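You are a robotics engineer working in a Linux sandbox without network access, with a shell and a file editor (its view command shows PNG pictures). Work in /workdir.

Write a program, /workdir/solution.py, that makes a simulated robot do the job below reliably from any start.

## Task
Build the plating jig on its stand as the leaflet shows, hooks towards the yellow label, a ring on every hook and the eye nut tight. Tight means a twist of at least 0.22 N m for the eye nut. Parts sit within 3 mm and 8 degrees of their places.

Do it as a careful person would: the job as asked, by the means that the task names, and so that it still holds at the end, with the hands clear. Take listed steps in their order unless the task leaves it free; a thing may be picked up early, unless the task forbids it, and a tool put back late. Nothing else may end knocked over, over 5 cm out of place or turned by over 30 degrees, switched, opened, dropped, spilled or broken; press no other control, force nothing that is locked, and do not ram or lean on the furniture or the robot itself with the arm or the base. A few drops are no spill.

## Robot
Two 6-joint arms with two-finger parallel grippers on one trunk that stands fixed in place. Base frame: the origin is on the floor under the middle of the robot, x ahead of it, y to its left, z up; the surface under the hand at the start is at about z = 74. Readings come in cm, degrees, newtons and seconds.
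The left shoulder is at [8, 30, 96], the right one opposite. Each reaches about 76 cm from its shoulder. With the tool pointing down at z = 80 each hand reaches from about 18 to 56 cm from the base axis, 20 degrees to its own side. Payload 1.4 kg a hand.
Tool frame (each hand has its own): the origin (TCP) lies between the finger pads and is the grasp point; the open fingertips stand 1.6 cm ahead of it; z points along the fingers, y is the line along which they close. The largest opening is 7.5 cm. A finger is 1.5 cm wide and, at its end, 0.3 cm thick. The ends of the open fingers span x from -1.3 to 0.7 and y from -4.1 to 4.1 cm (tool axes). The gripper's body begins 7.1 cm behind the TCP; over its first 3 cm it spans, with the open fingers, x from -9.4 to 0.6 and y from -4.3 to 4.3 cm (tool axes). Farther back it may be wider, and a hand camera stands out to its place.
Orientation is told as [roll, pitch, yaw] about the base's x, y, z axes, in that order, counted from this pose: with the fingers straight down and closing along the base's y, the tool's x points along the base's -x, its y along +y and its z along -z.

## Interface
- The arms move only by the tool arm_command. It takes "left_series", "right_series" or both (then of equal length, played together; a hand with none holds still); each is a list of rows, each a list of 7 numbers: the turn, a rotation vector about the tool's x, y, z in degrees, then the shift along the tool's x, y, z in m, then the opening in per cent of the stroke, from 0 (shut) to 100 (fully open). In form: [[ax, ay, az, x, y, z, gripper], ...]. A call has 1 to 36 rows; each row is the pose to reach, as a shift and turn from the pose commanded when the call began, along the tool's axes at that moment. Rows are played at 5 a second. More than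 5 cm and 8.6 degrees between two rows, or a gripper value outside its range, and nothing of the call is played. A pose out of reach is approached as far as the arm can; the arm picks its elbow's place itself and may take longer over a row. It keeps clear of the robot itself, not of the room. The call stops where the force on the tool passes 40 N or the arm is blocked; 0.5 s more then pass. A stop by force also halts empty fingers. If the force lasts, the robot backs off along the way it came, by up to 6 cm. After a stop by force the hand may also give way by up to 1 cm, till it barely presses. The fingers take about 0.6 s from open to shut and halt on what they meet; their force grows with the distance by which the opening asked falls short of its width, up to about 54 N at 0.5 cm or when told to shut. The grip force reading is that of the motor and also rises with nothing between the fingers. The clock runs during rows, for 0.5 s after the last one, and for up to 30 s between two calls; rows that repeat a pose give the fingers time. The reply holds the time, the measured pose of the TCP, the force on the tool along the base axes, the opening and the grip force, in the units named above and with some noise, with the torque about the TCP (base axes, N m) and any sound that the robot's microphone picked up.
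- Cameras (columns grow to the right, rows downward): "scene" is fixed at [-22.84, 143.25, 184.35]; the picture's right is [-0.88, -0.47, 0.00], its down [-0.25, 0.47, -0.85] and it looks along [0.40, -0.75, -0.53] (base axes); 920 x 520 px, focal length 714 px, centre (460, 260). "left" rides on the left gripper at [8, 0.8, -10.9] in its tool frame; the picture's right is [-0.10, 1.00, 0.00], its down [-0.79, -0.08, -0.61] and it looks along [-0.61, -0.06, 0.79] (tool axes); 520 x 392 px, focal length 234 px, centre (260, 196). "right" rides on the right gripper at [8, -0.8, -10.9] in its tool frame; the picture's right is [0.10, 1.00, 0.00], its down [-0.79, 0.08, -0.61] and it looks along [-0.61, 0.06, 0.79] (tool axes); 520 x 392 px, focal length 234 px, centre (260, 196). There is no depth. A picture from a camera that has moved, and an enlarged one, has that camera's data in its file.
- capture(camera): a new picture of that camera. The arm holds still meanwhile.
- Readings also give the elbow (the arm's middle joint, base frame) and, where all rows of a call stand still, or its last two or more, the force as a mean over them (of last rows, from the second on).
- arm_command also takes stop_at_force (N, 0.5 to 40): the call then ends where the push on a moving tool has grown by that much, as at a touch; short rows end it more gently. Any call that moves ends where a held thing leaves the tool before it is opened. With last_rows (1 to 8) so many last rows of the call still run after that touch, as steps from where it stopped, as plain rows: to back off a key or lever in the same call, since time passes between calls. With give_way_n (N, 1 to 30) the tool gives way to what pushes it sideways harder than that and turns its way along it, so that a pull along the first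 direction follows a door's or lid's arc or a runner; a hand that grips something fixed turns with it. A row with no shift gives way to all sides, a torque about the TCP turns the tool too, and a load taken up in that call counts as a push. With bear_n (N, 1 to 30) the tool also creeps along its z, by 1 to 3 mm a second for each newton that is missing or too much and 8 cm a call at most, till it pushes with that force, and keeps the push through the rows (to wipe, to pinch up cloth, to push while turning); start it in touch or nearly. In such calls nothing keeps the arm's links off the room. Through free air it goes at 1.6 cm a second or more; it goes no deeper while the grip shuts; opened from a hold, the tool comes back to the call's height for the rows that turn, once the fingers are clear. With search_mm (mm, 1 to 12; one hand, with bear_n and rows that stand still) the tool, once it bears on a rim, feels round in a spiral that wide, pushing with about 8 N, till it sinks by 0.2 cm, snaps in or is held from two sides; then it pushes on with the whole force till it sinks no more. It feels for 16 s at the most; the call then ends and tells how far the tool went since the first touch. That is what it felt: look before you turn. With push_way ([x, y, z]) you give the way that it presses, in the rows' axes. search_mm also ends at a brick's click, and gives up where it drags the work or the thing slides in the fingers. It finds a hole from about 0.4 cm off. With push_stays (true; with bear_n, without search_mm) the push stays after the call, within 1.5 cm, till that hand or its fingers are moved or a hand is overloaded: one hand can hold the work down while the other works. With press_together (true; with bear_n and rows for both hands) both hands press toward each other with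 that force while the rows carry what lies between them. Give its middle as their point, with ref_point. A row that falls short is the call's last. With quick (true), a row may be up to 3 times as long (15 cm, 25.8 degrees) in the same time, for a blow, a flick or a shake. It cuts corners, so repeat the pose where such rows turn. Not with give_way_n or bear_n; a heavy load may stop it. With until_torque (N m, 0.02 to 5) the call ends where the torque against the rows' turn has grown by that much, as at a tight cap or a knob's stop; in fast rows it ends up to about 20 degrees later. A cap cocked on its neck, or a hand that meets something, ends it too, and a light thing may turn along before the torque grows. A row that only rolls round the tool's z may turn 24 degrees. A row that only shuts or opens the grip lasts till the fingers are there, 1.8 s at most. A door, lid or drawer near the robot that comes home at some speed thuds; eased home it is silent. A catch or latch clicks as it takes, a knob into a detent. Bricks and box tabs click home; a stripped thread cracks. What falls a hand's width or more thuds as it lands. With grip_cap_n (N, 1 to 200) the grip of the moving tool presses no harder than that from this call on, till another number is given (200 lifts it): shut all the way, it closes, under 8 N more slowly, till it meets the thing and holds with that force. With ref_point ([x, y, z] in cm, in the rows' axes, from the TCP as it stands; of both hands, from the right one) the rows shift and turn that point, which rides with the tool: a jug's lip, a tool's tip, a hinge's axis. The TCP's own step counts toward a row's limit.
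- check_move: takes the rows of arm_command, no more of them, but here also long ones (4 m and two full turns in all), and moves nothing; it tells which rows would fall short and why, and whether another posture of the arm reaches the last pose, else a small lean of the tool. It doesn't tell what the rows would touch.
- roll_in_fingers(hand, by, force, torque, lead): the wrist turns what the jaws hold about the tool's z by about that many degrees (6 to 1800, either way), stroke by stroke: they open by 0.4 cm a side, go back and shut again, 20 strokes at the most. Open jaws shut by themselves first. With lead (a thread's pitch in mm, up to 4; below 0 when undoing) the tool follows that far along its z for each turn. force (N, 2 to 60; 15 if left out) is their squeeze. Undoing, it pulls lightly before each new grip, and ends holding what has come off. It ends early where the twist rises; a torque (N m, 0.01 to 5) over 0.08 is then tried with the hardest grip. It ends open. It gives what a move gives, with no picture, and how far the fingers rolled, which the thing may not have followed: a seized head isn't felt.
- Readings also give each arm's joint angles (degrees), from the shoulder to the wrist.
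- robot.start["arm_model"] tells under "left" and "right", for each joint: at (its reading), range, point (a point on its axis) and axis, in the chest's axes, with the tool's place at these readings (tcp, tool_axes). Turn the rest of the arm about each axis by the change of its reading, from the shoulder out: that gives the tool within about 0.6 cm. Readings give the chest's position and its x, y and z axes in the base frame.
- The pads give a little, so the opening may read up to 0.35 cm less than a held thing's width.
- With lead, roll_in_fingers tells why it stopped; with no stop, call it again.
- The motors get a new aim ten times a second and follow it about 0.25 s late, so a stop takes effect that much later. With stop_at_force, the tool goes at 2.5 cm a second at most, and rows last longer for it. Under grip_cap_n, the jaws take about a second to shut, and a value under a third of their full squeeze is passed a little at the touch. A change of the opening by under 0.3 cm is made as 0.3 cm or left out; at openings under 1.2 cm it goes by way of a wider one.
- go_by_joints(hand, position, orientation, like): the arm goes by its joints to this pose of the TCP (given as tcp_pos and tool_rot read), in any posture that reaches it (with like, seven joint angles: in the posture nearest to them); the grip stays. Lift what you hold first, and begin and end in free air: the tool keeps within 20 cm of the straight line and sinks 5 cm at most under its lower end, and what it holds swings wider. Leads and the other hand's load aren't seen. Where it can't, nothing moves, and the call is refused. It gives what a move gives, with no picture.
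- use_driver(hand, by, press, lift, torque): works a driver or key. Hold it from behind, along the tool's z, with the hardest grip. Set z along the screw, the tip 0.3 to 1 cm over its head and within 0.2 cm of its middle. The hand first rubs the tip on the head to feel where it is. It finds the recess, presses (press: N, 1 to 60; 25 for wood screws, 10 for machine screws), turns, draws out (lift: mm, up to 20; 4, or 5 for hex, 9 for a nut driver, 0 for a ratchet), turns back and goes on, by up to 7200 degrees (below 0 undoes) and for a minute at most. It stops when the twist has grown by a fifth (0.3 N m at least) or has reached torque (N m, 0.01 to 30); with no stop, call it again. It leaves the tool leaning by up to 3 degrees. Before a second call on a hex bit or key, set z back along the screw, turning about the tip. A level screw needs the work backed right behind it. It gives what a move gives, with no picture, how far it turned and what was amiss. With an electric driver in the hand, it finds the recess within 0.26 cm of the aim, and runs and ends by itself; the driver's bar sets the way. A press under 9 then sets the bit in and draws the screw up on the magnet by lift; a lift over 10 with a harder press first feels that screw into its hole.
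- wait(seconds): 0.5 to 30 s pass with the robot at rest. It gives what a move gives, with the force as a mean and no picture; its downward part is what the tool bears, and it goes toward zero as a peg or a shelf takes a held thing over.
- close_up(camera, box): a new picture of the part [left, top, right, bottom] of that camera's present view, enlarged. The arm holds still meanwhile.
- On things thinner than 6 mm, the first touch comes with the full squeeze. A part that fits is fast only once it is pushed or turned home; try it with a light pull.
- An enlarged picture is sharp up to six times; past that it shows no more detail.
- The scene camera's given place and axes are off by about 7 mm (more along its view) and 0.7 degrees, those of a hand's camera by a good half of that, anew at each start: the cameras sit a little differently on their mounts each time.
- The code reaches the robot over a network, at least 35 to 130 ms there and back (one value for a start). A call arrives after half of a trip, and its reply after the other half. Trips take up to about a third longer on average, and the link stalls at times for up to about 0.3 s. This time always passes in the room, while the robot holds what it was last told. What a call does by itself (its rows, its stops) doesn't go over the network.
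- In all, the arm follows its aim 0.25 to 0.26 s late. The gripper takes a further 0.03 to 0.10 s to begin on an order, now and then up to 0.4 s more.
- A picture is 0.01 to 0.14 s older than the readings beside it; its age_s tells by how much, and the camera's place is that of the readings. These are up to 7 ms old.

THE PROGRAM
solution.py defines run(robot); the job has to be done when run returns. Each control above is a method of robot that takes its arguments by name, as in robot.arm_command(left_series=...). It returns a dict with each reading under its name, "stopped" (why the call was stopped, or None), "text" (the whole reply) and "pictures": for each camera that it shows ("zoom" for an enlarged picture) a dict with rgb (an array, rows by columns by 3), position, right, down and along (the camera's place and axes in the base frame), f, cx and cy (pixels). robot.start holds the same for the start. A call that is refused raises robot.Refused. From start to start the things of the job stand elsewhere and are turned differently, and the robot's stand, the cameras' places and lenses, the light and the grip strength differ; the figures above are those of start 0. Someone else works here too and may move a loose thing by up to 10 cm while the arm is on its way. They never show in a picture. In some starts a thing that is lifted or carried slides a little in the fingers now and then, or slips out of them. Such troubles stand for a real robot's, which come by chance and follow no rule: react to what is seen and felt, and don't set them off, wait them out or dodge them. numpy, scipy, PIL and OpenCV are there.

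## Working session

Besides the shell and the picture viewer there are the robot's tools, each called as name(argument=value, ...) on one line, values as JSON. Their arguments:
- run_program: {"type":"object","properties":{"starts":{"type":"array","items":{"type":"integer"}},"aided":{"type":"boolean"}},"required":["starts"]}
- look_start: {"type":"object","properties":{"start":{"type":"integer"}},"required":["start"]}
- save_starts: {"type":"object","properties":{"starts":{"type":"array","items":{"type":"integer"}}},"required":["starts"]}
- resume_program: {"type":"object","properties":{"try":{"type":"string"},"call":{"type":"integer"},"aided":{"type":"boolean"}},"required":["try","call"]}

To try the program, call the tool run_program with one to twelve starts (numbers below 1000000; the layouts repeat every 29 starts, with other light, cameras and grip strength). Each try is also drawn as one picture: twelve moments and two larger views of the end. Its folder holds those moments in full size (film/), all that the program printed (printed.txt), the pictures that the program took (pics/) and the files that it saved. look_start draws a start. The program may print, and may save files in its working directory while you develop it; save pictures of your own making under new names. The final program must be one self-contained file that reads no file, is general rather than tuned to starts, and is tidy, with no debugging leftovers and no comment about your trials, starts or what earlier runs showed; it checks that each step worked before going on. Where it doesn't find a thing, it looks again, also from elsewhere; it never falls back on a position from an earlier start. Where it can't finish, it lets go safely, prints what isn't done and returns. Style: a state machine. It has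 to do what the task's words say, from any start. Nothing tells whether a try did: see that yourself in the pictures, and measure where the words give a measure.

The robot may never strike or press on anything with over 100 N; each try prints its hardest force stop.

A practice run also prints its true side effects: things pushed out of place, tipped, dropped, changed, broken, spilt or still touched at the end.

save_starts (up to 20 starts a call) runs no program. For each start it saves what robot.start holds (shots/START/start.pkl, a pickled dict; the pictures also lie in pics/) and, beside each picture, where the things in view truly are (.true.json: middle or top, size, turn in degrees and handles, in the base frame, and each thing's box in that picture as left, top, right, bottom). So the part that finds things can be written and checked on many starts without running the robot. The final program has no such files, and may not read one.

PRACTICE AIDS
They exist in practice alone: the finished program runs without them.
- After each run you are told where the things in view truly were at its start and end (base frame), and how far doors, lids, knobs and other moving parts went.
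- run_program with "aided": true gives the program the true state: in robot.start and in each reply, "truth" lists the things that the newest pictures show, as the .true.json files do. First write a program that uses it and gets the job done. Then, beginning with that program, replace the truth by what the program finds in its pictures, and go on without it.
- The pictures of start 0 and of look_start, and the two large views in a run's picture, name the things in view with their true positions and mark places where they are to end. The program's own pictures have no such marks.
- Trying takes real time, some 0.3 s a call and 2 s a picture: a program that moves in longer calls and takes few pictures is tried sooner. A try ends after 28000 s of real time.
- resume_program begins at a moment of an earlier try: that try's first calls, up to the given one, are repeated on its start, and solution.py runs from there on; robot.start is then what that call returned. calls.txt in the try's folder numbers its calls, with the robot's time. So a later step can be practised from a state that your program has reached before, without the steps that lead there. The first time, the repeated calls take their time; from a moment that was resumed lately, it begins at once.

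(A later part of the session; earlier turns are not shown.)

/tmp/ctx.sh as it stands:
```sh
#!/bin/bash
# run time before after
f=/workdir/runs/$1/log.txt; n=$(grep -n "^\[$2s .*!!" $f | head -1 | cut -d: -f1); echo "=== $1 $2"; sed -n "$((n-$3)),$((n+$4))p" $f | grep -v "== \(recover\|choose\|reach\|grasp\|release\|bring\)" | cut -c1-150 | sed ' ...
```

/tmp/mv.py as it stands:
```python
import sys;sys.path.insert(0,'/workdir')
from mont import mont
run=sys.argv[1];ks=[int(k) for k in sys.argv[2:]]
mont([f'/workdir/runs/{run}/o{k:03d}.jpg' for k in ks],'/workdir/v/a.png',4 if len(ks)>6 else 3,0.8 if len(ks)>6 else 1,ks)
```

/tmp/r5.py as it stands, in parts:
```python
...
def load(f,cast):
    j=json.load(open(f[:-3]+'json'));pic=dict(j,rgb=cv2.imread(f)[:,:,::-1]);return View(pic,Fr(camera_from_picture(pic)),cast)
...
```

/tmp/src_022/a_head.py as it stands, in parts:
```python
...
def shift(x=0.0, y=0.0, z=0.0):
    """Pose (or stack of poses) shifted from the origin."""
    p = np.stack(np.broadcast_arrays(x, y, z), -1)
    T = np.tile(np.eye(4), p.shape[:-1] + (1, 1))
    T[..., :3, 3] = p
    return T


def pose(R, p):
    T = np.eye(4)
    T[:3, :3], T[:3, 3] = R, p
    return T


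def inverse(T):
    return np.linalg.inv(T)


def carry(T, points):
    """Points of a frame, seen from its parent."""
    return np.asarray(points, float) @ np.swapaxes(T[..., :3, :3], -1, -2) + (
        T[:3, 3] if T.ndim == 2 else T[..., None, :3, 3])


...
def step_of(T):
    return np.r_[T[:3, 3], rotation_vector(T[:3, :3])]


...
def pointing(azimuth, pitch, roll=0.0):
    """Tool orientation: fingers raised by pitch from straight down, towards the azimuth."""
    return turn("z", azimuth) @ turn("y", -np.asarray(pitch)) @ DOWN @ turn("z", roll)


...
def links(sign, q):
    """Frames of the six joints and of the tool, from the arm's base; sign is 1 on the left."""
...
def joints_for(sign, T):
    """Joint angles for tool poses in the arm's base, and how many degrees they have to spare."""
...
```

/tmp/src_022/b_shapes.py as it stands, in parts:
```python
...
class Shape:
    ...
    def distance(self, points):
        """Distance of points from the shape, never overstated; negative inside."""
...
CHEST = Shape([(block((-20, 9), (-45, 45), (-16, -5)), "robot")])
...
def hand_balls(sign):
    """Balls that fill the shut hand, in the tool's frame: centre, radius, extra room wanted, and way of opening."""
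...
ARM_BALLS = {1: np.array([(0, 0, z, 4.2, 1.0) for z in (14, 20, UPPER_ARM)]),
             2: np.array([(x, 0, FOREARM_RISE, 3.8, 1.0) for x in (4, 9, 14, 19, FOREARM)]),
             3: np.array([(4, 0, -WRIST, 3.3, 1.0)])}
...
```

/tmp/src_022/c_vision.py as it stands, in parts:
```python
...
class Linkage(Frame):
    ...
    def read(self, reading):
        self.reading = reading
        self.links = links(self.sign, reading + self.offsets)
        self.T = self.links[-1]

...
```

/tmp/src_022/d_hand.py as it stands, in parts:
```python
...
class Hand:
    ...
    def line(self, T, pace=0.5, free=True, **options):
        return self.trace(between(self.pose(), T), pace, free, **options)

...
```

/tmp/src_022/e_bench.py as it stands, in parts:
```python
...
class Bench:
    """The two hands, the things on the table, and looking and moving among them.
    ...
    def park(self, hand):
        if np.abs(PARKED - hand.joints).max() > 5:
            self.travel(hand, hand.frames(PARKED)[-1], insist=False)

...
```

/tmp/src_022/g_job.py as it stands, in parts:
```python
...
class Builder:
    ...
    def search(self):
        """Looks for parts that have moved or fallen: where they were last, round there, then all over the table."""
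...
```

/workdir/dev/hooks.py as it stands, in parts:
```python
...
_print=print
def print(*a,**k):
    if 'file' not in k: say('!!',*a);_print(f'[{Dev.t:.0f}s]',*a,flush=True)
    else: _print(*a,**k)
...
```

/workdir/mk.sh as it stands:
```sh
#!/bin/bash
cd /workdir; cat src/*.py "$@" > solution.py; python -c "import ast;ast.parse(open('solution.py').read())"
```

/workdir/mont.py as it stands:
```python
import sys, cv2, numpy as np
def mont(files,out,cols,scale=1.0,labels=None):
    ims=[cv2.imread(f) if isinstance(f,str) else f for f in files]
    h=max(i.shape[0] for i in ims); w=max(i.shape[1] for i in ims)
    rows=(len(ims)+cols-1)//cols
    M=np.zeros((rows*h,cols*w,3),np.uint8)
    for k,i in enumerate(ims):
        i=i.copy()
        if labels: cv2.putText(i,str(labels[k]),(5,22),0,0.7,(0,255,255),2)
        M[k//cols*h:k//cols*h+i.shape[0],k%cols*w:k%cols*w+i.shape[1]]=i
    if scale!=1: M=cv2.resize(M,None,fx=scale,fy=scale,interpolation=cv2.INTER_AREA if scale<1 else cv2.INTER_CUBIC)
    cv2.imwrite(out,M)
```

```bash
cd /workdir; /tmp/ctx.sh 022_start132 1015 5 7; /tmp/ctx.sh 022_start135 858 5 7; /tmp/ctx.sh 022_start137 790 5 7; /tmp/ctx.sh 022_start139 755 5 7; /tmp/ctx.sh 022_start134 1013 14 14;  /tmp/ctx.sh 022_start134 710 14 14; /tmp/ctx.sh 022_start134 546 5 30
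```

```text
=== 022_start132 1015
[1008s c549] plan right small ring [ 50.42 -34.26 76.64] z [ 0.25 -0.1 -0.96] cost 0.40 w 0.4 to [56.82 -0.39 96.14]
[1015s c550] mv r 15 at [ 49.06 -34.34 82.95] miss [-0.01 -0.01 0.03] 0.4 F [3.9, -0.8, -1.7] w 2.37 0.0
[1015s c551] p236 r f759 rack ok q0.94 n621 s1 [ 0.1 -0.16 0.05 -0.05 -0.15 -0.17]
[1015s c551] p236 r f759 small ring ok q0.84 n69 s2 [ -0.22 0.72 -0.13 1.5 -12.02 -0.31]
[1015s c551] !! reach: the small ring is not as it was seen
[1015s c551] plan right small ring [ 50.33 -34.2 76.64] z [-0.03 0.11 -0.99] cost 0.40 w 0.4 to [56.82 -0.39 96.14]
[1023s c552] mv r 31 at [ 50.25 -34.82 83.07] miss [-0.03 -0.05 0.05] 0.2 F [-4.7, 2.4, -0.2] w 2.37 0.1
[1023s c553] p237 r f750 rack ok q0.91 n572 s1 [-0.2 0.03 -0.03 0.04 0.23 0.09]
[1023s c553] p237 r f750 small ring ok q0.98 n52 s10 [-0.07 -0.11 0.01 1.41 5.67 1.12]
=== 022_start135 858
[851s c432] plan right small ring [ 49.66 -19.54 76.64] z [ 0.24 -0.1 -0.96] cost 0.40 w 0.4 to [47.84 14.26 96. ]
[858s c433] mv r 15 at [ 48.12 -19.44 82.68] miss [-0.27 0.05 -0.24] 0.5 F [0.1, -0.2, 1.5] w 2.35 0.1
[858s c434] p179 r f796 rack ok q0.94 n445 s1 [ 0.07 -0.13 -0.11 -0.07 0.05 -0.15]
[858s c434] p179 r f796 small ring ok q0.80 n69 s9 [ -0.24 0.02 -0.04 -0.09 -13.45 0.09]
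[858s c434] !! reach: the small ring is not as it was seen
[858s c434] plan right small ring [ 49.44 -19.55 76.64] z [-0.03 0.34 -0.94] cost 0.40 w 0.4 to [47.84 14.25 96. ]
[868s c435] mv r 30 at [ 49.04 -20.91 82.73] miss [-0.17 0.12 -0.04] 0.2 F [-5.8, 0.5, 0.6] w 2.35 0.1
[868s c436] p180 r f826 rack ok q0.95 n395 s1 [-0.14 0.06 0.01 0.06 0.1 0.01]
[868s c436] p180 r f826 small ring ok q0.86 n50 s11 [0.21 0.03 0.16 0.17 2.54 0.1 ]
=== 022_start137 790
[783s c433] plan right small ring [ 49.31 -19.88 76.66] z [ 0.24 -0.1 -0.96] cost 0.40 w 0.4 to [51.95 13.92 95.96]
[790s c434] mv r 20 at [ 48.15 -19.79 83.13] miss [-0.02 0.03 0.03] 0.4 F [-0.9, -1.5, -1.9] w 2.43 0.1
[790s c435] p179 r f790 rack ok q0.96 n619 s0 [ 0.05 -0.08 0.12 0.01 -0.08 -0.08]
[790s c435] p179 r f790 small ring ok q0.80 n71 s10 [ -0.23 -0. -0.03 -1.62 -12.74 0.87]
[790s c435] !! reach: the small ring is not as it was seen
[790s c435] plan right small ring [ 49.08 -19.88 76.66] z [-0.06 0.55 -0.83] cost 0.40 w 0.4 to [51.95 13.92 95.96]
[800s c436] mv r 31 at [ 49.1 -22.86 82.27] miss [ 0.06 0.03 -0.06] 0.4 F [-4.3, 1.4, 0.3] w 2.43 0.0
[800s c437] p180 r f803 rack ok q0.95 n591 s3 [-0.27 -0.08 0.08 -0. 0.26 0.06]
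[800s c437] p180 r f803 small ring ok q0.86 n36 s13 [ 0.12 -0.07 0.04 -0.22 4.8 -0.64]
=== 022_start139 755
[753s c432] mv r 14 at [ 51.28 -29.55 82.01] miss [-0.42 -0.07 -0.9 ] 1.1 F [2.0, 0.2, 1.4] w 2.45 0.1
[755s c434] mv r 2 at [ 51.86 -29.49 83.12] miss [ 0.16 -0.02 0.22] 0.4 F [-0.2, -0.3, -2.4] w 2.45 0.0
[755s c435] p183 r f799 rack ok q0.97 n451 s1 [ 0.22 -0.12 0.12 -0. -0.27 -0.14]
[755s c435] p183 r f799 small ring ok q0.78 n67 s8 [ -0.22 0.02 -0.05 -0.62 -12.72 0.39]
[755s c435] !! reach: the small ring is not as it was seen
[755s c435] plan right small ring [ 52.86 -29.35 76.68] z [-0.03 0.08 -1. ] cost 0.40 w 0.4 to [51.19 4.6 96.12]
[764s c436] mv r 31 at [ 52.57 -29.24 83.11] miss [ 0.03 -0.01 0.01] 0.4 F [-6.1, 1.3, 0.5] w 2.45 0.1
[764s c437] p184 r f794 rack ok q0.95 n402 s0 [-0.08 -0.05 -0.03 -0.04 0.06 0.01]
[764s c437] p184 r f794 small ring ok q0.96 n51 s12 [ 0.05 -0.04 0.05 0.74 5.64 0.26]
=== 022_start134 1013
[987s c540] plan left small ring [ 41.85 -29.71 76.66] z [ 0.24 -0.79 -0.56] cost 0.40 w 0.4 to [52.72 12.16 96.08]
[994s c541] mv r 20 at [ 19.2 -38.66 104.98] miss [ 0.05 -0.12 0.14] 0.2 F [0.2, 0.9, 3.1] w 1.67 0.0
[999s c542] mv l 18 at [ 40.57 -24.19 79.74] miss [-0.07 0.1 -0.02] 0.2 F [-3.2, 6.0, 1.5] w 2.36 0.1
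[999s c543] p226 l f803 rack ok q0.89 n560 s1 [-0.08 -0.15 0.07 -0.26 -0.07 -0.01]
[999s c543] p226 l f803 small ring ok q0.83 n64 s2 [-0.11 0.04 0.07 0.24 -4.81 -0.45]
[1001s c544] mv l 5 at [ 41.13 -26.22 78.54] miss [0.13 0.06 0.16] 0.3 F [-3.3, 5.4, 1.6] w 2.36 0.1
[1001s c545] p227 l f710 rack ok q0.80 n576 s0 [ 0.01 -0.05 0.09 -0.12 -0.14 0.01]
[1001s c545] p227 l f710 small ring ok q0.89 n62 s0 [-0.02 0.01 0.02 0.08 -0.15 0.06]
[1004s c546] mv l 8 at [ 41.55 -27.54 77.72] miss [ 0.11 -0.08 0.12] 0.4 F [-4.0, 6.0, 1.8] w 2.36 0.0
[1006s c547] mv l 9 at [ 41.54 -27.56 77.71] miss [ 0.09 -0.13 0.16] 0.2 F [-4.0, 6.7, 1.1] w 2.36 0.0
[1013s c548] grip (0, 4) 0.87 51.2
[1013s c548] !! grasp: the small ring is not between the fingers
[1015s c549] grip (2.4, 3) 2.36 0.1
[1018s c550] mv l 11 at [ 40.64 -24.26 79.52] miss [ 0.01 -0.09 -0.16] 0.4 F [2.5, -4.3, -2.2] w 2.36 0.0
[1018s c550] plan left small ring [ 41.77 -29.72 76.68] z [ 0.31 -0.68 -0.66] cost 0.36 w 0.4 to [52.73 12.16 96.07]
[1021s c551] mv l 5 at [ 40.2 -25.2 81.1] miss [ 0.08 -0.01 0.11] 0.4 F [-2.7, 7.0, 0.3] w 2.36 0.2
[1021s c552] p228 l f763 rack ok q0.88 n506 s0 [ 0.04 -0.01 0.07 -0.12 -0.11 0.12]
[1021s c552] p228 l f763 small ring ok q0.89 n38 s19 [-0.17 0.06 0.05 -0.22 -6.63 0. ]
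[1023s c553] mv l 5 at [ 40.72 -26.83 79.28] miss [0.19 0.02 0.02] 0.1 F [-3.3, 5.3, 1.7] w 2.36 0.0
[1023s c554] p229 l f694 rack ok q0.89 n510 s0 [ 0.06 -0.02 0.03 -0.14 -0.06 0.13]
[1023s c554] p229 l f694 small ring ok q0.90 n40 s2 [-0.03 -0.01 0.02 -0.05 -1.02 0.04]
[1026s c555] mv l 7 at [ 41.15 -27.96 78.47] miss [ 0.07 -0.08 0.15] 0.2 F [-3.9, 7.5, 1.1] w 2.36 0.1
=== 022_start134 710
[698s c387] p164 l f705 bar ok q0.72 n202 s0 [ 0.04 0.13 0.03 0.13 -0.05 0.14]
[698s c387] p164 l f705 triangle ring ok q0.90 n93 s7 [-0.04 -0.09 -0.02 1.46 -2.16 1.97]
[698s c387] plan right triangle ring [ 54.34 -21.9 76.69] z [ 0.24 0.61 -0.75] cost 0.40 w 0.41 to [52.59 4.27 87.8 ]
[703s c388] mv r 15 at [ 53.15 -26.9 80.56] miss [-0.02 -0.24 0.03] 0.2 F [1.5, 1.4, 1.6] w 2.43 0.1
[703s c389] p165 r f694 rack ok q0.88 n657 s1 [ 0.08 0.18 0. 0.15 -0.02 -0.16]
[703s c389] p165 r f694 triangle ring ok q0.84 n87 s1 [ 0.06 -0.07 0.02 -0.42 0.33 0.39]
[706s c390] mv r 5 at [ 53.88 -25.11 78.69] miss [ 0.01 0.02 -0.01] 0.2 F [-4.6, -0.1, 0.6] w 2.43 0.0
[706s c391] p166 r f630 rack ok q0.85 n603 s1 [ 0.08 0.08 -0. -0.01 -0.12 -0.06]
[706s c391] p166 r f630 triangle ring ok q0.82 n76 s1 [-0.01 0.04 -0.04 0.39 0.4 -0.15]
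[708s c392] mv r 5 at [ 54.24 -24.23 77.49] miss [-0.02 -0.05 -0.06] 0.2 F [-4.1, -0.4, 0.0] w 2.43 0.0
[710s c393] grip (0, 4) 1.79 51.5
[710s c393] !! grasp: the triangle ring is not between the fingers
[712s c394] grip (2.41, 3) 2.39 0.1
[715s c395] mv r 8 at [ 53.13 -26.85 80.44] miss [-0.01 0.06 -0.07] 0.2 F [4.4, -0.6, -2.0] w 2.39 0.1
[715s c395] plan right triangle ring [ 54.48 -21.83 76.69] z [ 0.25 0.84 -0.49] cost 0.36 w 0.41 to [52.59 4.27 87.8 ]
[717s c396] mv r 6 at [ 53.21 -27.4 79.81] miss [-0.04 -0.03 -0.01] 0.2 F [-4.3, 2.7, 2.0] w 2.39 0.1
[717s c397] p167 r f694 rack ok q0.71 n331 s1 [-0.02 0.06 0.02 0.21 0.1 0.01]
[717s c397] p167 r f694 triangle ring ok q0.86 n64 s0 [ 0.01 -0.04 0.01 -0.02 -0.1 0.01]
[719s c398] mv r 6 at [ 53.74 -25.24 78.55] miss [-0.11 0.06 -0.04] 0.4 F [0.3, -0.9, 2.8] w 2.39 0.1
[719s c399] p168 r f611 rack ok q0.73 n296 s0 [-0.01 0.06 -0. 0.05 -0.08 -0.02]
[719s c399] p168 r f611 triangle ring ok q0.82 n65 s1 [ 0.01 -0.05 0.02 0.13 -0.15 0.18]
[722s c400] mv r 5 at [ 54.11 -24. 77.73] miss [-0.14 0.05 -0.14] 0.6 F [-0.2, -0.7, 2.0] w 2.39 0.0
=== 022_start134 546
[540s c304] p125 l f739 triangle ring ok q0.86 n69 s1 [-0.2 0.02 0.46 -2.8 1.12 0.45]
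[540s c304] plan right triangle ring [42.39 -0.52 88.75] z [ 0.67 0.67 -0.31] cost 0.06 w 0.41 to [52.63 4.2 87.82]
[546s c305] mv r 20 at [38.55 -5.32 90.59] miss [-0.17 0.03 0.26] 0.3 F [1.0, 0.9, 2.3] w 2.39 0.0
[546s c306] p126 r f972 triangle ring ok q0.79 n105 s13 [ -0.17 -0.21 0.81 -4.63 -10.87 -12.41]
[546s c306] !! reach: the triangle ring is not as it was seen
[547s c307] grip (0,) 0.34 51.4
[547s c307] == offer cpu 64
[553s c308] mv r 20 at [ 18.86 -38.87 104.88] miss [-0.2 -0.28 0.03] 0.9 F [1.0, 1.0, -2.8] w 2.39 0.1
[556s c309] mv l 11 at [35.2 3.05 95.51] miss [ 0.07 0.03 -0.08] 0.2 F [0.2, -0.1, -3.1] w 0.34 51.0
[556s c310] p127 l f769 triangle ring ok q0.76 n33 s14 [ 0.1 -0.75 -0.17 19.49 -3.63 6.85]
[556s c310] plan right triangle ring [35.27 0.43 94.4 ] z [ 0.32 0.86 -0.41] cost 0.06 w 0.41 to [52.63 4.2 87.81]
[561s c311] mv r 20 at [33.79 -5.31 96.33] miss [0.07 0.03 0.02] 0.3 F [0.3, -0.3, 2.2] w 2.39 0.1
[561s c312] p128 r f964 triangle ring ok q0.64 n103 s4 [0.01 0.08 0.29 3.43 1.91 0.88]
[564s c313] mv r 5 at [34.75 -3.17 95.59] miss [0.15 0.05 0.14] 0.5 F [-2.0, -2.2, -0.7] w 2.39 0.1
[564s c314] p129 r f856 triangle ring ok q0.79 n120 s2 [-0.04 0.08 1.47 -5.16 6.53 -7.24]
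[568s c315] mv r 14 at [34.67 -2.08 96.25] miss [ 0.01 -0.06 -0.06] 0.3 F [-1.9, -2.8, -1.3] w 2.39 0.1
[571s c316] mv r 9 at [34.4 -2.09 95.99] miss [ 0.03 -0.07 -0. ] 0.2 F [-3.0, -2.9, -0.5] w 2.39 0.0
[573s c317] grip (0, 4) 0.0 39.2
[573s c317] !! grasp: the triangle ring is not between the fingers
[574s c318] grip (2.41, 3) 2.39 0.0
[577s c319] mv r 10 at [33.86 -5.22 96.38] miss [0.04 0.07 0.04] 0.2 F [2.8, 2.4, 0.5] w 2.39 0.1
[578s c320] grip (0,) 0.34 50.7
[581s c321] mv l 12 at [49.77 22.91 90.92] miss [ 0.3 -0.03 -0.04] 0.3 F [-3.1, -2.1, -0.5] w 0.34 51.3
[581s c321] == hang cpu 66
[584s c322] mv r 10 at [37.96 11.15 96.57] miss [-0.21 -0.04 -0.17] 0.4 F [-2.6, -4.4, -1.2] w 2.39 0.0
[584s c323] p130 r f462 stand ok q0.94 n98 s4 [ 0.15 0.01 0.1 -0.13 -0.15 0.56]
[584s c323] p130 r f462 bar ok q0.94 n216 s3 [-0.02 -0.08 -0.14 -0.16 0.15 -1.05]
[584s c324] p131 r f898 bar ok q0.92 n143 s0 [-0.17 -0.03 0.05 0.06 -0.11 0.13]
[584s c324] p131 r f898 triangle ring ok q0.68 n132 s3 [ 0.5 1.16 -1.26 3.89 -1.59 17.2 ]
```

```bash
cd /workdir; /tmp/ctx.sh 022_start134 546 26 0;  python /tmp/mv.py 022_start134 122 123 124 125 126 127 129 131
```

```text
=== 022_start134 546
[517s c293] p121 r f716 bar ok q0.73 n190 s4 [-0.05 -0.24 -0.07 0.39 0.83 -0.48]
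[517s c293] p121 r f716 triangle ring ok q0.88 n121 s6 [-0.03 0.05 0.02 -1.65 -1.92 -3.22]
[517s c293] plan left triangle ring [ 41.82 -21.78 76.67] z [-0. -0.87 -0.5 ] cost 0.30 w 0.41 to [52.66 12.2 87.84]
[524s c294] mv r 22 at [ 19.09 -38.53 104.93] miss [0.03 0.07 0.07] 0.2 F [0.9, 0.3, -2.4] w 1.71 0.1
[527s c295] mv l 13 at [ 41.81 -16.68 80.38] miss [ 0.08 -0.02 0.02] 0.3 F [-3.3, 2.3, 1.7] w 2.47 0.0
[527s c296] p122 l f657 rack ok q0.80 n585 s1 [ 0. -0.08 0.1 -0.2 -0.16 -0.03]
[527s c296] p122 l f657 triangle ring ok q0.85 n102 s8 [-0.04 -0.02 -0.01 -0.56 1.72 -2.05]
[529s c297] mv l 6 at [ 41.93 -18.57 79.21] miss [-0.02 0.03 0.03] 0.1 F [-3.2, 4.3, 1.8] w 2.47 0.0
[529s c298] p123 l f587 rack ok q0.77 n471 s1 [-0.06 -0.04 0.09 -0.23 -0.11 -0.15]
[529s c298] p123 l f587 triangle ring ok q0.88 n88 s11 [-0.11 -0.06 -0.29 -0.09 0.81 -2.8 ]
[532s c299] mv l 8 at [ 41.96 -20.02 78.47] miss [-0. -0.07 0.1 ] 0.3 F [-4.3, 5.3, 0.9] w 2.47 0.1
[534s c300] grip (0, 4) 0.34 50.8
[534s c300] == lift cpu 62
[536s c301] mv l 6 at [ 42.03 -20.31 81.64] miss [ 0.11 -0.21 0.17] 0.6 F [0.9, -1.0, -3.1] w 0.34 51.3
[536s c302] p124 l f736 triangle ring ok q0.87 n77 s2 [-0.18 -0.02 0.09 -1.3 0.58 -5.07]
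[536s c302] == offer cpu 62
[540s c303] mv l 12 at [42.19 1.41 89.94] miss [-0. -0.15 -0.02] 0.1 F [3.1, -2.0, -2.3] w 0.34 50.5
[540s c304] p125 l f739 triangle ring ok q0.86 n69 s1 [-0.2 0.02 0.46 -2.8 1.12 0.45]
[540s c304] plan right triangle ring [42.39 -0.52 88.75] z [ 0.67 0.67 -0.31] cost 0.06 w 0.41 to [52.63 4.2 87.82]
[546s c305] mv r 20 at [38.55 -5.32 90.59] miss [-0.17 0.03 0.26] 0.3 F [1.0, 0.9, 2.3] w 2.39 0.0
[546s c306] p126 r f972 triangle ring ok q0.79 n105 s13 [ -0.17 -0.21 0.81 -4.63 -10.87 -12.41]
[546s c306] !! reach: the triangle ring is not as it was seen
```

View /workdir/v/a.png

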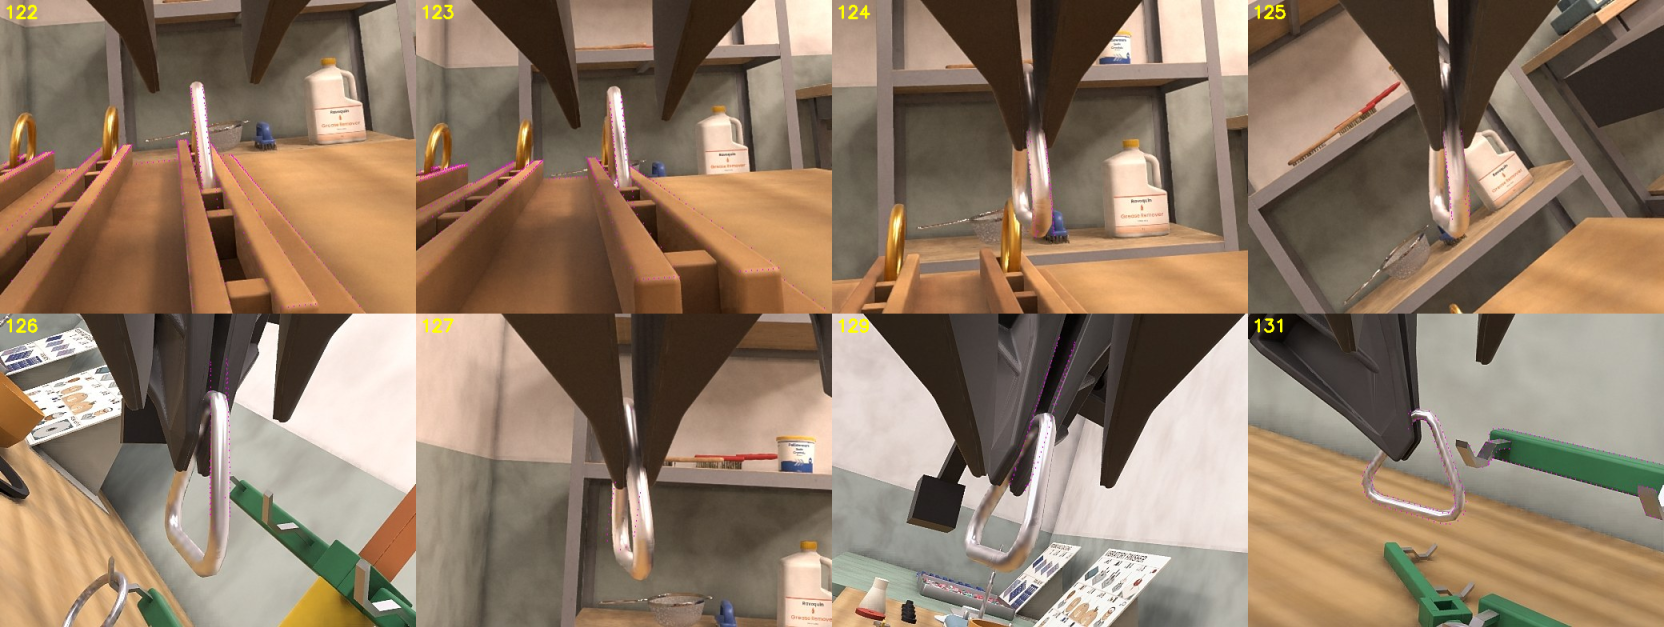

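```bash
cd /workdir; grep -c "== offer" runs/022_start1*/log.txt | tr '\n' ' '; cat > dev/x8.py <<'E'
def run(robot):
    bench=Bench(robot);rng=np.random.default_rng(1);out=[]
    hand=bench.hands[0]
    for h in bench.hands:
        h.line(shift(-8, 0, 14) @ h.pose(), 1.0);bench.park(h)
    now=links(1,hand.aim)[-1]
    while len(out)<260:
        R=pointing(rng.uniform(-130,70),rng.uniform(0,75),rng.choice([0,0,90,-90])+rng.uniform(-30,30))
        y,z=rng.uniform(-20,50),rng.choice([76,77,rng.uniform(78,104)])
        poses=inverse(hand.origin)@shift(np.linspace(45,10,36),y,z)@R
        q,spare=joints_for(1,poses)
        n=int(np.minimum.accumulate(spare>2).sum())
        if n<14: continue
        rows=[[*np.degrees(s[3:]).tolist(),*(s[:3]/100).tolist(),60] for s in [step_of(inverse(now)@T) for T in poses[:n]]]
        try: text=robot.check_move(left_series=rows)['text']
        except robot.Refused as r: text='REFUSED '+str(r)
        out.append((q[:n],text))
    pickle.dump(out,open('probe.pkl','wb'))
    for q,t in out[:6]: _print(t)
E
./mk.sh dev/hooks.py dev/x8.py
```

```text
runs/022_start130/log.txt:0 runs/022_start131/log.txt:1 runs/022_start132/log.txt:2 runs/022_start133/log.txt:0 runs/022_start134/log.txt:3 runs/022_start135/log.txt:2 runs/022_start136/log.txt:6 runs/022_start137/log.txt:2 runs/022_start138/log.txt:0 runs/022_start139/log.txt:0 runs/022_start140/log.txt:0 runs/022_start141/log.txt:0 
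```

run_program(starts=[0])

```text
start 0: the program ran to its end; ended at 40 s after 264 calls; force stops 0; side effects: none; picture: runs/023_start0/film.png
truly, at the start (base frame, cm): spacer tube middle [46.6, 21.9, 77.0], turned 49.0 degrees; hook bar middle [36.0, 34.7, 74.8], turned -101.0 degrees; large ring middle [46.4, -13.7, 77.4], turned -90.0 degrees; large ring middle [50.2, -13.7, 77.4], turned -90.0 degrees; large ring middle [54.4, -13.7, 77.4], turned -90.0 degrees; large ring middle [59.0, -13.7, 77.4], turned -90.0 degrees; spacer tube middle [66.3, -5.4, 77.0], turned -152.0 degrees; hook bar middle [50.9, 41.0, 74.8], turned 101.0 degrees; triangle ring middle [46.2, -21.5, 77.1], turned -90.0 degrees; triangle ring middle [50.4, -21.5, 77.1], turned -90.0 degrees; triangle ring middle [54.6, -21.5, 77.1], turned -90.0 degrees; triangle ring middle [58.8, -21.5, 77.1], turned -90.0 degrees; spacer tube middle [41.3, -6.6, 77.0], turned 170.0 degrees; hook bar middle [71.5, 35.9, 74.8], turned -39.0 degrees; small ring middle [46.0, -29.3, 76.7], turned -90.0 degrees; small ring middle [50.2, -29.3, 76.7], turned -90.0 degrees
truly, at the end (base frame, cm): spacer tube middle [46.6, 21.9, 77.0], turned 49.0 degrees; hook bar middle [36.0, 34.7, 74.8], turned -101.0 degrees; large ring middle [46.4, -13.7, 77.4], turned -90.0 degrees; large ring middle [50.2, -13.7, 77.4], turned -90.0 degrees; large ring middle [54.4, -13.7, 77.4], turned -90.0 degrees; large ring middle [59.0, -13.7, 77.4], turned -90.0 degrees; spacer tube middle [66.3, -5.4, 77.0], turned -152.0 degrees; hook bar middle [50.9, 41.0, 74.8], turned 101.0 degrees; triangle ring middle [46.2, -21.5, 77.1], turned -90.0 degrees; triangle ring middle [50.4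, -21.5, 77.1], turned -90.0 degrees; triangle ring middle [54.6, -21.5, 77.1], turned -90.0 degrees; triangle ring middle [58.8, -21.5, 77.1], turned -90.0 degrees; spacer tube middle [41.3, -6.6, 77.0], turned 170.0 degrees; hook bar middle [71.5, 35.9, 74.8], turned -39.0 degrees; small ring middle [46.0, -29.3, 76.7], turned -90.0 degrees; small ring middle [50.2, -29.3, 76.7], turned -90.0 degrees
left hand would fall short: row 17, 18, 19, 20, 21, 22, 23, 24 (row 17: the arm would meet the robot's body; short by 1.1 cm and 0.0 degrees; no clear posture reaches the last pose from here; it does with the tool turned by [-5.0, 14.0, 2.0] degrees about the base axes)
left hand would fall short: row 23, 24, 25, 26, 27, 28, 29, 30, 31, 32, 33, 34, 35, 36 (row 23: the arm would meet the robot's body; short by 1.3 cm and 0.0 degrees; no clear posture reaches the last pose from here)
left hand would fall short: row 25, 26, 27, 28, 29, 30, 31, 32, 33, 34, 35 (row 25: the arm would meet the robot's body; short by 1.0 cm and 0.0 degrees; no clear posture reaches the last pose from here)
every row is in reach
every row is in reach
left hand would fall short: row 29, 30, 31, 32, 33, 34, 35, 36 (row 29: the arm would meet the robot's body; short by 1.3 cm and 0.0 degrees; no clear posture reaches the last pose from here)
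```

```bash
cd /workdir; cat > /tmp/pr.py <<'E'
import sys,glob,os,pickle,re
src=''.join(open(f).read() for f in sorted(glob.glob('/workdir/src/*.py')))
exec(compile(src,'s','exec'));np.set_printoptions(precision=1,suppress=True,linewidth=200)
out=pickle.load(open('/workdir/runs/023_start0/probe.pkl','rb'))
O=shift(6,30,96);B=hand_balls(1.0)
def balls(q):
    fr=[O@l for l in links(1,q)];op=4.5
    c=carry(fr[-1],B[:,:3])+op/2*B[:,5:]*fr[-1][:3,1]
    c=np.vstack([c]+[carry(fr[k],p[:,:3]) for k,p in ARM_BALLS.items()]);r=np.r_[B[:,3]+B[:,4],np.concatenate([p[:,3]+p[:,4] for p in ARM_BALLS.values()])]
    return c,r
names=['f']*(len(B)-25)+['body']*20+['drum','wrist','stalk','stalk','cam']+['up']*3+['fore']*5+['w3']
data=[];why=Counter()
for q,t in out:
    m=re.search(r'row (\d+): ([^;]*);',t)
    if m: why[m[2]]+=1
    k=int(m[1])-1 if m else None
    if m and 'body' in m[2] and k>0: data.append((q[k-1],q[k]))
    elif not m: data.append((q[-1],None))
print(why)
if __name__=='__main__':
  rows=[]
  for ok,bad in data:
    if bad is None: continue
    c,r=balls(bad);d=CHEST.distance(c-[6,0,96])-r;k=d.argmin()
    rows.append((round(d[k],1),names[k],c[k],bad))
  for r in sorted(rows,key=lambda r:-r[0])[:70]: print(*r)
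  print(np.percentile([r[0] for r in rows],[0,10,25,50,75,90,100]))
E
python /tmp/pr.py
```

```text
Counter({"the arm would meet the robot's body": 221})
6.7 f [17.1 22.2 98.2] [ 75.9 -32.6 139.5  69.9 144.2   9.9]
6.0 f [17.4 33.4 97.8] [-54.6 -28.  141.7  69.4  38.4   2.6]
4.2 cam [13.1 31.2 97.1] [-16.  -21.9 143.7  41.2  95.5   8.8]
3.6 cam [ 8.7 -2.6 96.5] [ 96.8   7.6 121.5 -16.8 120.1 -17.9]
3.6 f [15.8 13.6 94.7] [102.7 -24.2 138.9  58.7 145.2   7.7]
3.5 f [18.1 26.9 93. ] [-13.9 -49.2 142.8  71.5  83.8  90.3]
3.5 cam [ 0.2 -3.7 96.4] [ 96.8  11.6 107.2  16.8 131.7  33.5]
3.2 f [11.8 44.5 95.6] [-94.7 -25.5 147.5  73.   29.6   3.1]
2.8 f [19.1 37.  91.9] [-32.1  -9.5 142.1  49.7  66.2   5.1]
2.4 f [18.8 18.  85.5] [ 16.4  12.  151.5  18.1  60.5 -96.6]
2.4 body [18.7  9.6 84.3] [ 47.5  15.  144.4  11.6  93.4 -71.8]
2.4 f [18.8  2.3 86.5] [ 48.2  21.7 132.8  13.2  64.8 -63.7]
2.4 f [18.8  6.1 80.6] [ 44.3  29.6 147.8 -33.3  42.9 -33.5]
2.3 f [18.7 21.7 83.1] [ 33.3   3.7 156.4  10.9  86.2 -51.7]
2.3 f [18.7 42.5 82.6] [ -41.1   21.5  138.3   38.6   69.4 -109.9]
2.2 f [18.6 -5.9 84.6] [ 60.8  34.8 109.   32.2  82.9 -45.7]
2.2 f [18.6  9.4 81.5] [ 40.   21.9 157.  -35.1  55.  -19.7]
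2.2 f [18.6 25.  82.9] [ 17.3  -0.5 160.1  17.8 107.5  96.6]
2.2 f [12.8 33.3 93.3] [-34.5 -33.9 135.8  79.7  81.3   9.8]
2.2 f [18.6  8.  82.2] [ 46.8  18.2 147.8 -12.3  67.6 -20. ]
2.1 f [18.5 -4.3 85.2] [ 56.6  29.5 123.6   8.6  69.7 -52.5]
2.1 f [18.5 -0.1 85.6] [ 53.3  19.9 139.8  -6.4  73.5 -52.5]
2.1 f [18.5  7.1 82.5] [ 56.7  27.1 126.3  23.8  86.4 -27.7]
2.0 f [18.4 32.7 83.5] [ -0.9   1.  158.9  21.3  82.4 -90. ]
2.0 f [18.4 12.9 83.5] [ 49.9  17.9 137.8  22.   87.2 -32.7]
2.0 f [18.4 17.9 83.5] [ 41.6  11.8 146.6  19.3  87.1 -40.5]
2.0 f [18.4 43.3 82.7] [-47.7  11.3 148.6  12.8  84.   34.4]
2.0 f [12.4 34.1 93.2] [-28.3 -34.1 135.8  77.3  89.6 -33.7]
1.8 f [18.2 -9.5 85.6] [ 62.   38.7 101.9  30.2  75.2 -52.9]
1.8 f [18.2 32.5 82.4] [ -2.2   3.6 160.4  14.9  82.7 -82.5]
1.8 f [18.2 17.  85.7] [ 14.4   7.8 162.    0.2  53.4 -81.2]
1.7 f [18.1  8.6 85.6] [ 40.8  14.1 145.7   6.   64.5 -82. ]
1.7 f [18.1 18.8 86.9] [ 10.7   5.5 156.5  19.1  58.2 -88.1]
1.7 f [18.1 -0.6 82.2] [ 59.2  29.5 125.9   0.9  68.5 -25.9]
1.7 f [18.1 17.7 86.3] [  13.8   18.2  149.9   21.2   46.9 -102.6]
1.6 f [15.1 35.4 92.8] [-35.  -49.9 140.8  72.8 101.1  26.9]
1.6 f [18.   7.9 85.6] [ 44.1   8.9 149.9   8.3  76.9 -46.4]
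1.6 f [18.  24.4 82. ] [  2.7   5.7 164.1   3.8  45.4 -77.6]
1.5 f [17.9 -3.9 84.5] [ 59.1  28.6 123.1  18.2  78.6 -36.8]
1.5 wrist [21.  17.1 92.4] [ 40.8   9.9 163.3 -29.3  68.5 -26.6]
1.5 f [17.9  5.9 83.9] [ 49.3  21.7 134.6  21.1  79.8 -65.5]
1.4 f [17.8  4.5 86.5] [ 46.2  14.5 147.3  -3.8  64.6 -54.6]
1.4 cam [18.3 28.1 87.9] [ 38.4  15.6 146.2  17.5  91.5 -23.9]
1.4 body [17.7 -0.8 87.3] [ 67.7  17.1 131.5  -2.6 101.5 -11.4]
1.4 f [17.8 -5.1 83.4] [ 64.1  31.5 115.8  28.   92.7 -32.6]
1.2 wrist [20.  36.4 93.9] [-24.7  -3.2 163.7  11.5  70.6 -93.9]
1.2 f [17.6 43.7 83.1] [-44.2  24.1 135.5  34.5  85.8 -71.4]
1.1 body [17.4 20.  86. ] [ 20.1 -10.  168.7  -1.9  77.3 -97.2]
1.1 cam [17.2 30.  77.9] [  1.7  16.5 166.7 -35.1  46.2 -18.7]
1.1 cam [18.  26.9 83.1] [ 39.5   7.3 159.4 -10.1  81.  -24.1]
1.0 f [17.4 45.5 82.6] [-50.8  20.8 138.6  24.4  89.2 -56. ]
1.0 body [17.3 43.7 83.2] [ -52.3   22.   140.2   35.1   57.5 -105.9]
1.0 cam [17.9 10.  81.9] [ 57.7  25.7 132.8 -10.8  75.1   0.7]
1.0 wrist [20.4 22.  92.4] [ 29.    5.1 162.    7.1 104.7 -51.3]
0.9 cam [17.8  7.4 84.7] [ 50.4   7.1 139.8  37.3 137.3 105.2]
0.9 wrist [20.4 22.3 92.1] [ 28.3   4.6 165.7  -7.8  97.  -95.6]
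0.8 stalk [16.1 46.6 90.5] [-34.3  11.6 141.3  40.2  81.2 -70.5]
0.8 f [16.  26.3 91.2] [ 19.7 -28.9 137.4  71.3  77.8 -18.3]
0.8 cam [16.3  3.  77.7] [ 65.2  40.  115.   12.4 140.4  44.9]
0.8 cam [16.6 -1.8 77.9] [ 63.4  40.8 108.1  40.8 140.4  91.6]
0.8 wrist [20.  27.4 92.9] [ 10.4  -3.3 169.1  -1.   75.8 -70.1]
0.7 cam [17.6 42.4 84.6] [-28.4  24.6 134.6  24.1  64.1 -35.2]
0.7 cam [17.6 15.7 81.9] [ 48.   54.8 107.7  54.  145.4  43.6]
0.7 wrist [20.1 -7.4 92.4] [ 69.3  38.2 113.6 -12.2  89.4 -19.1]
0.7 cam [17.6  8.8 84.6] [ 40.9  25.7 128.2  22.7 109.6  56.8]
0.6 cam [17.5 38.6 83. ] [-12.6  33.8 133.2  42.6  51.  -55.7]
0.6 cam [ 17.5 -13.   85.8] [ 58.1  52.2 121.4 -47.2  82.8 112.6]
0.6 cam [17.  -0.6 78.4] [ 57.9  42.2 109.1  58.8 126.8 115.5]
0.5 cam [17.4 16.8 84.5] [ 34.4  25.1 137.5   0.8  65.4  15.2]
0.5 cam [17.4 -4.9 84.7] [ 62.9  46.1  89.4  24.6 100.3  33.9]
[-5.6 -3.4 -1.3  0.1  1.   2.1  6.7]
```

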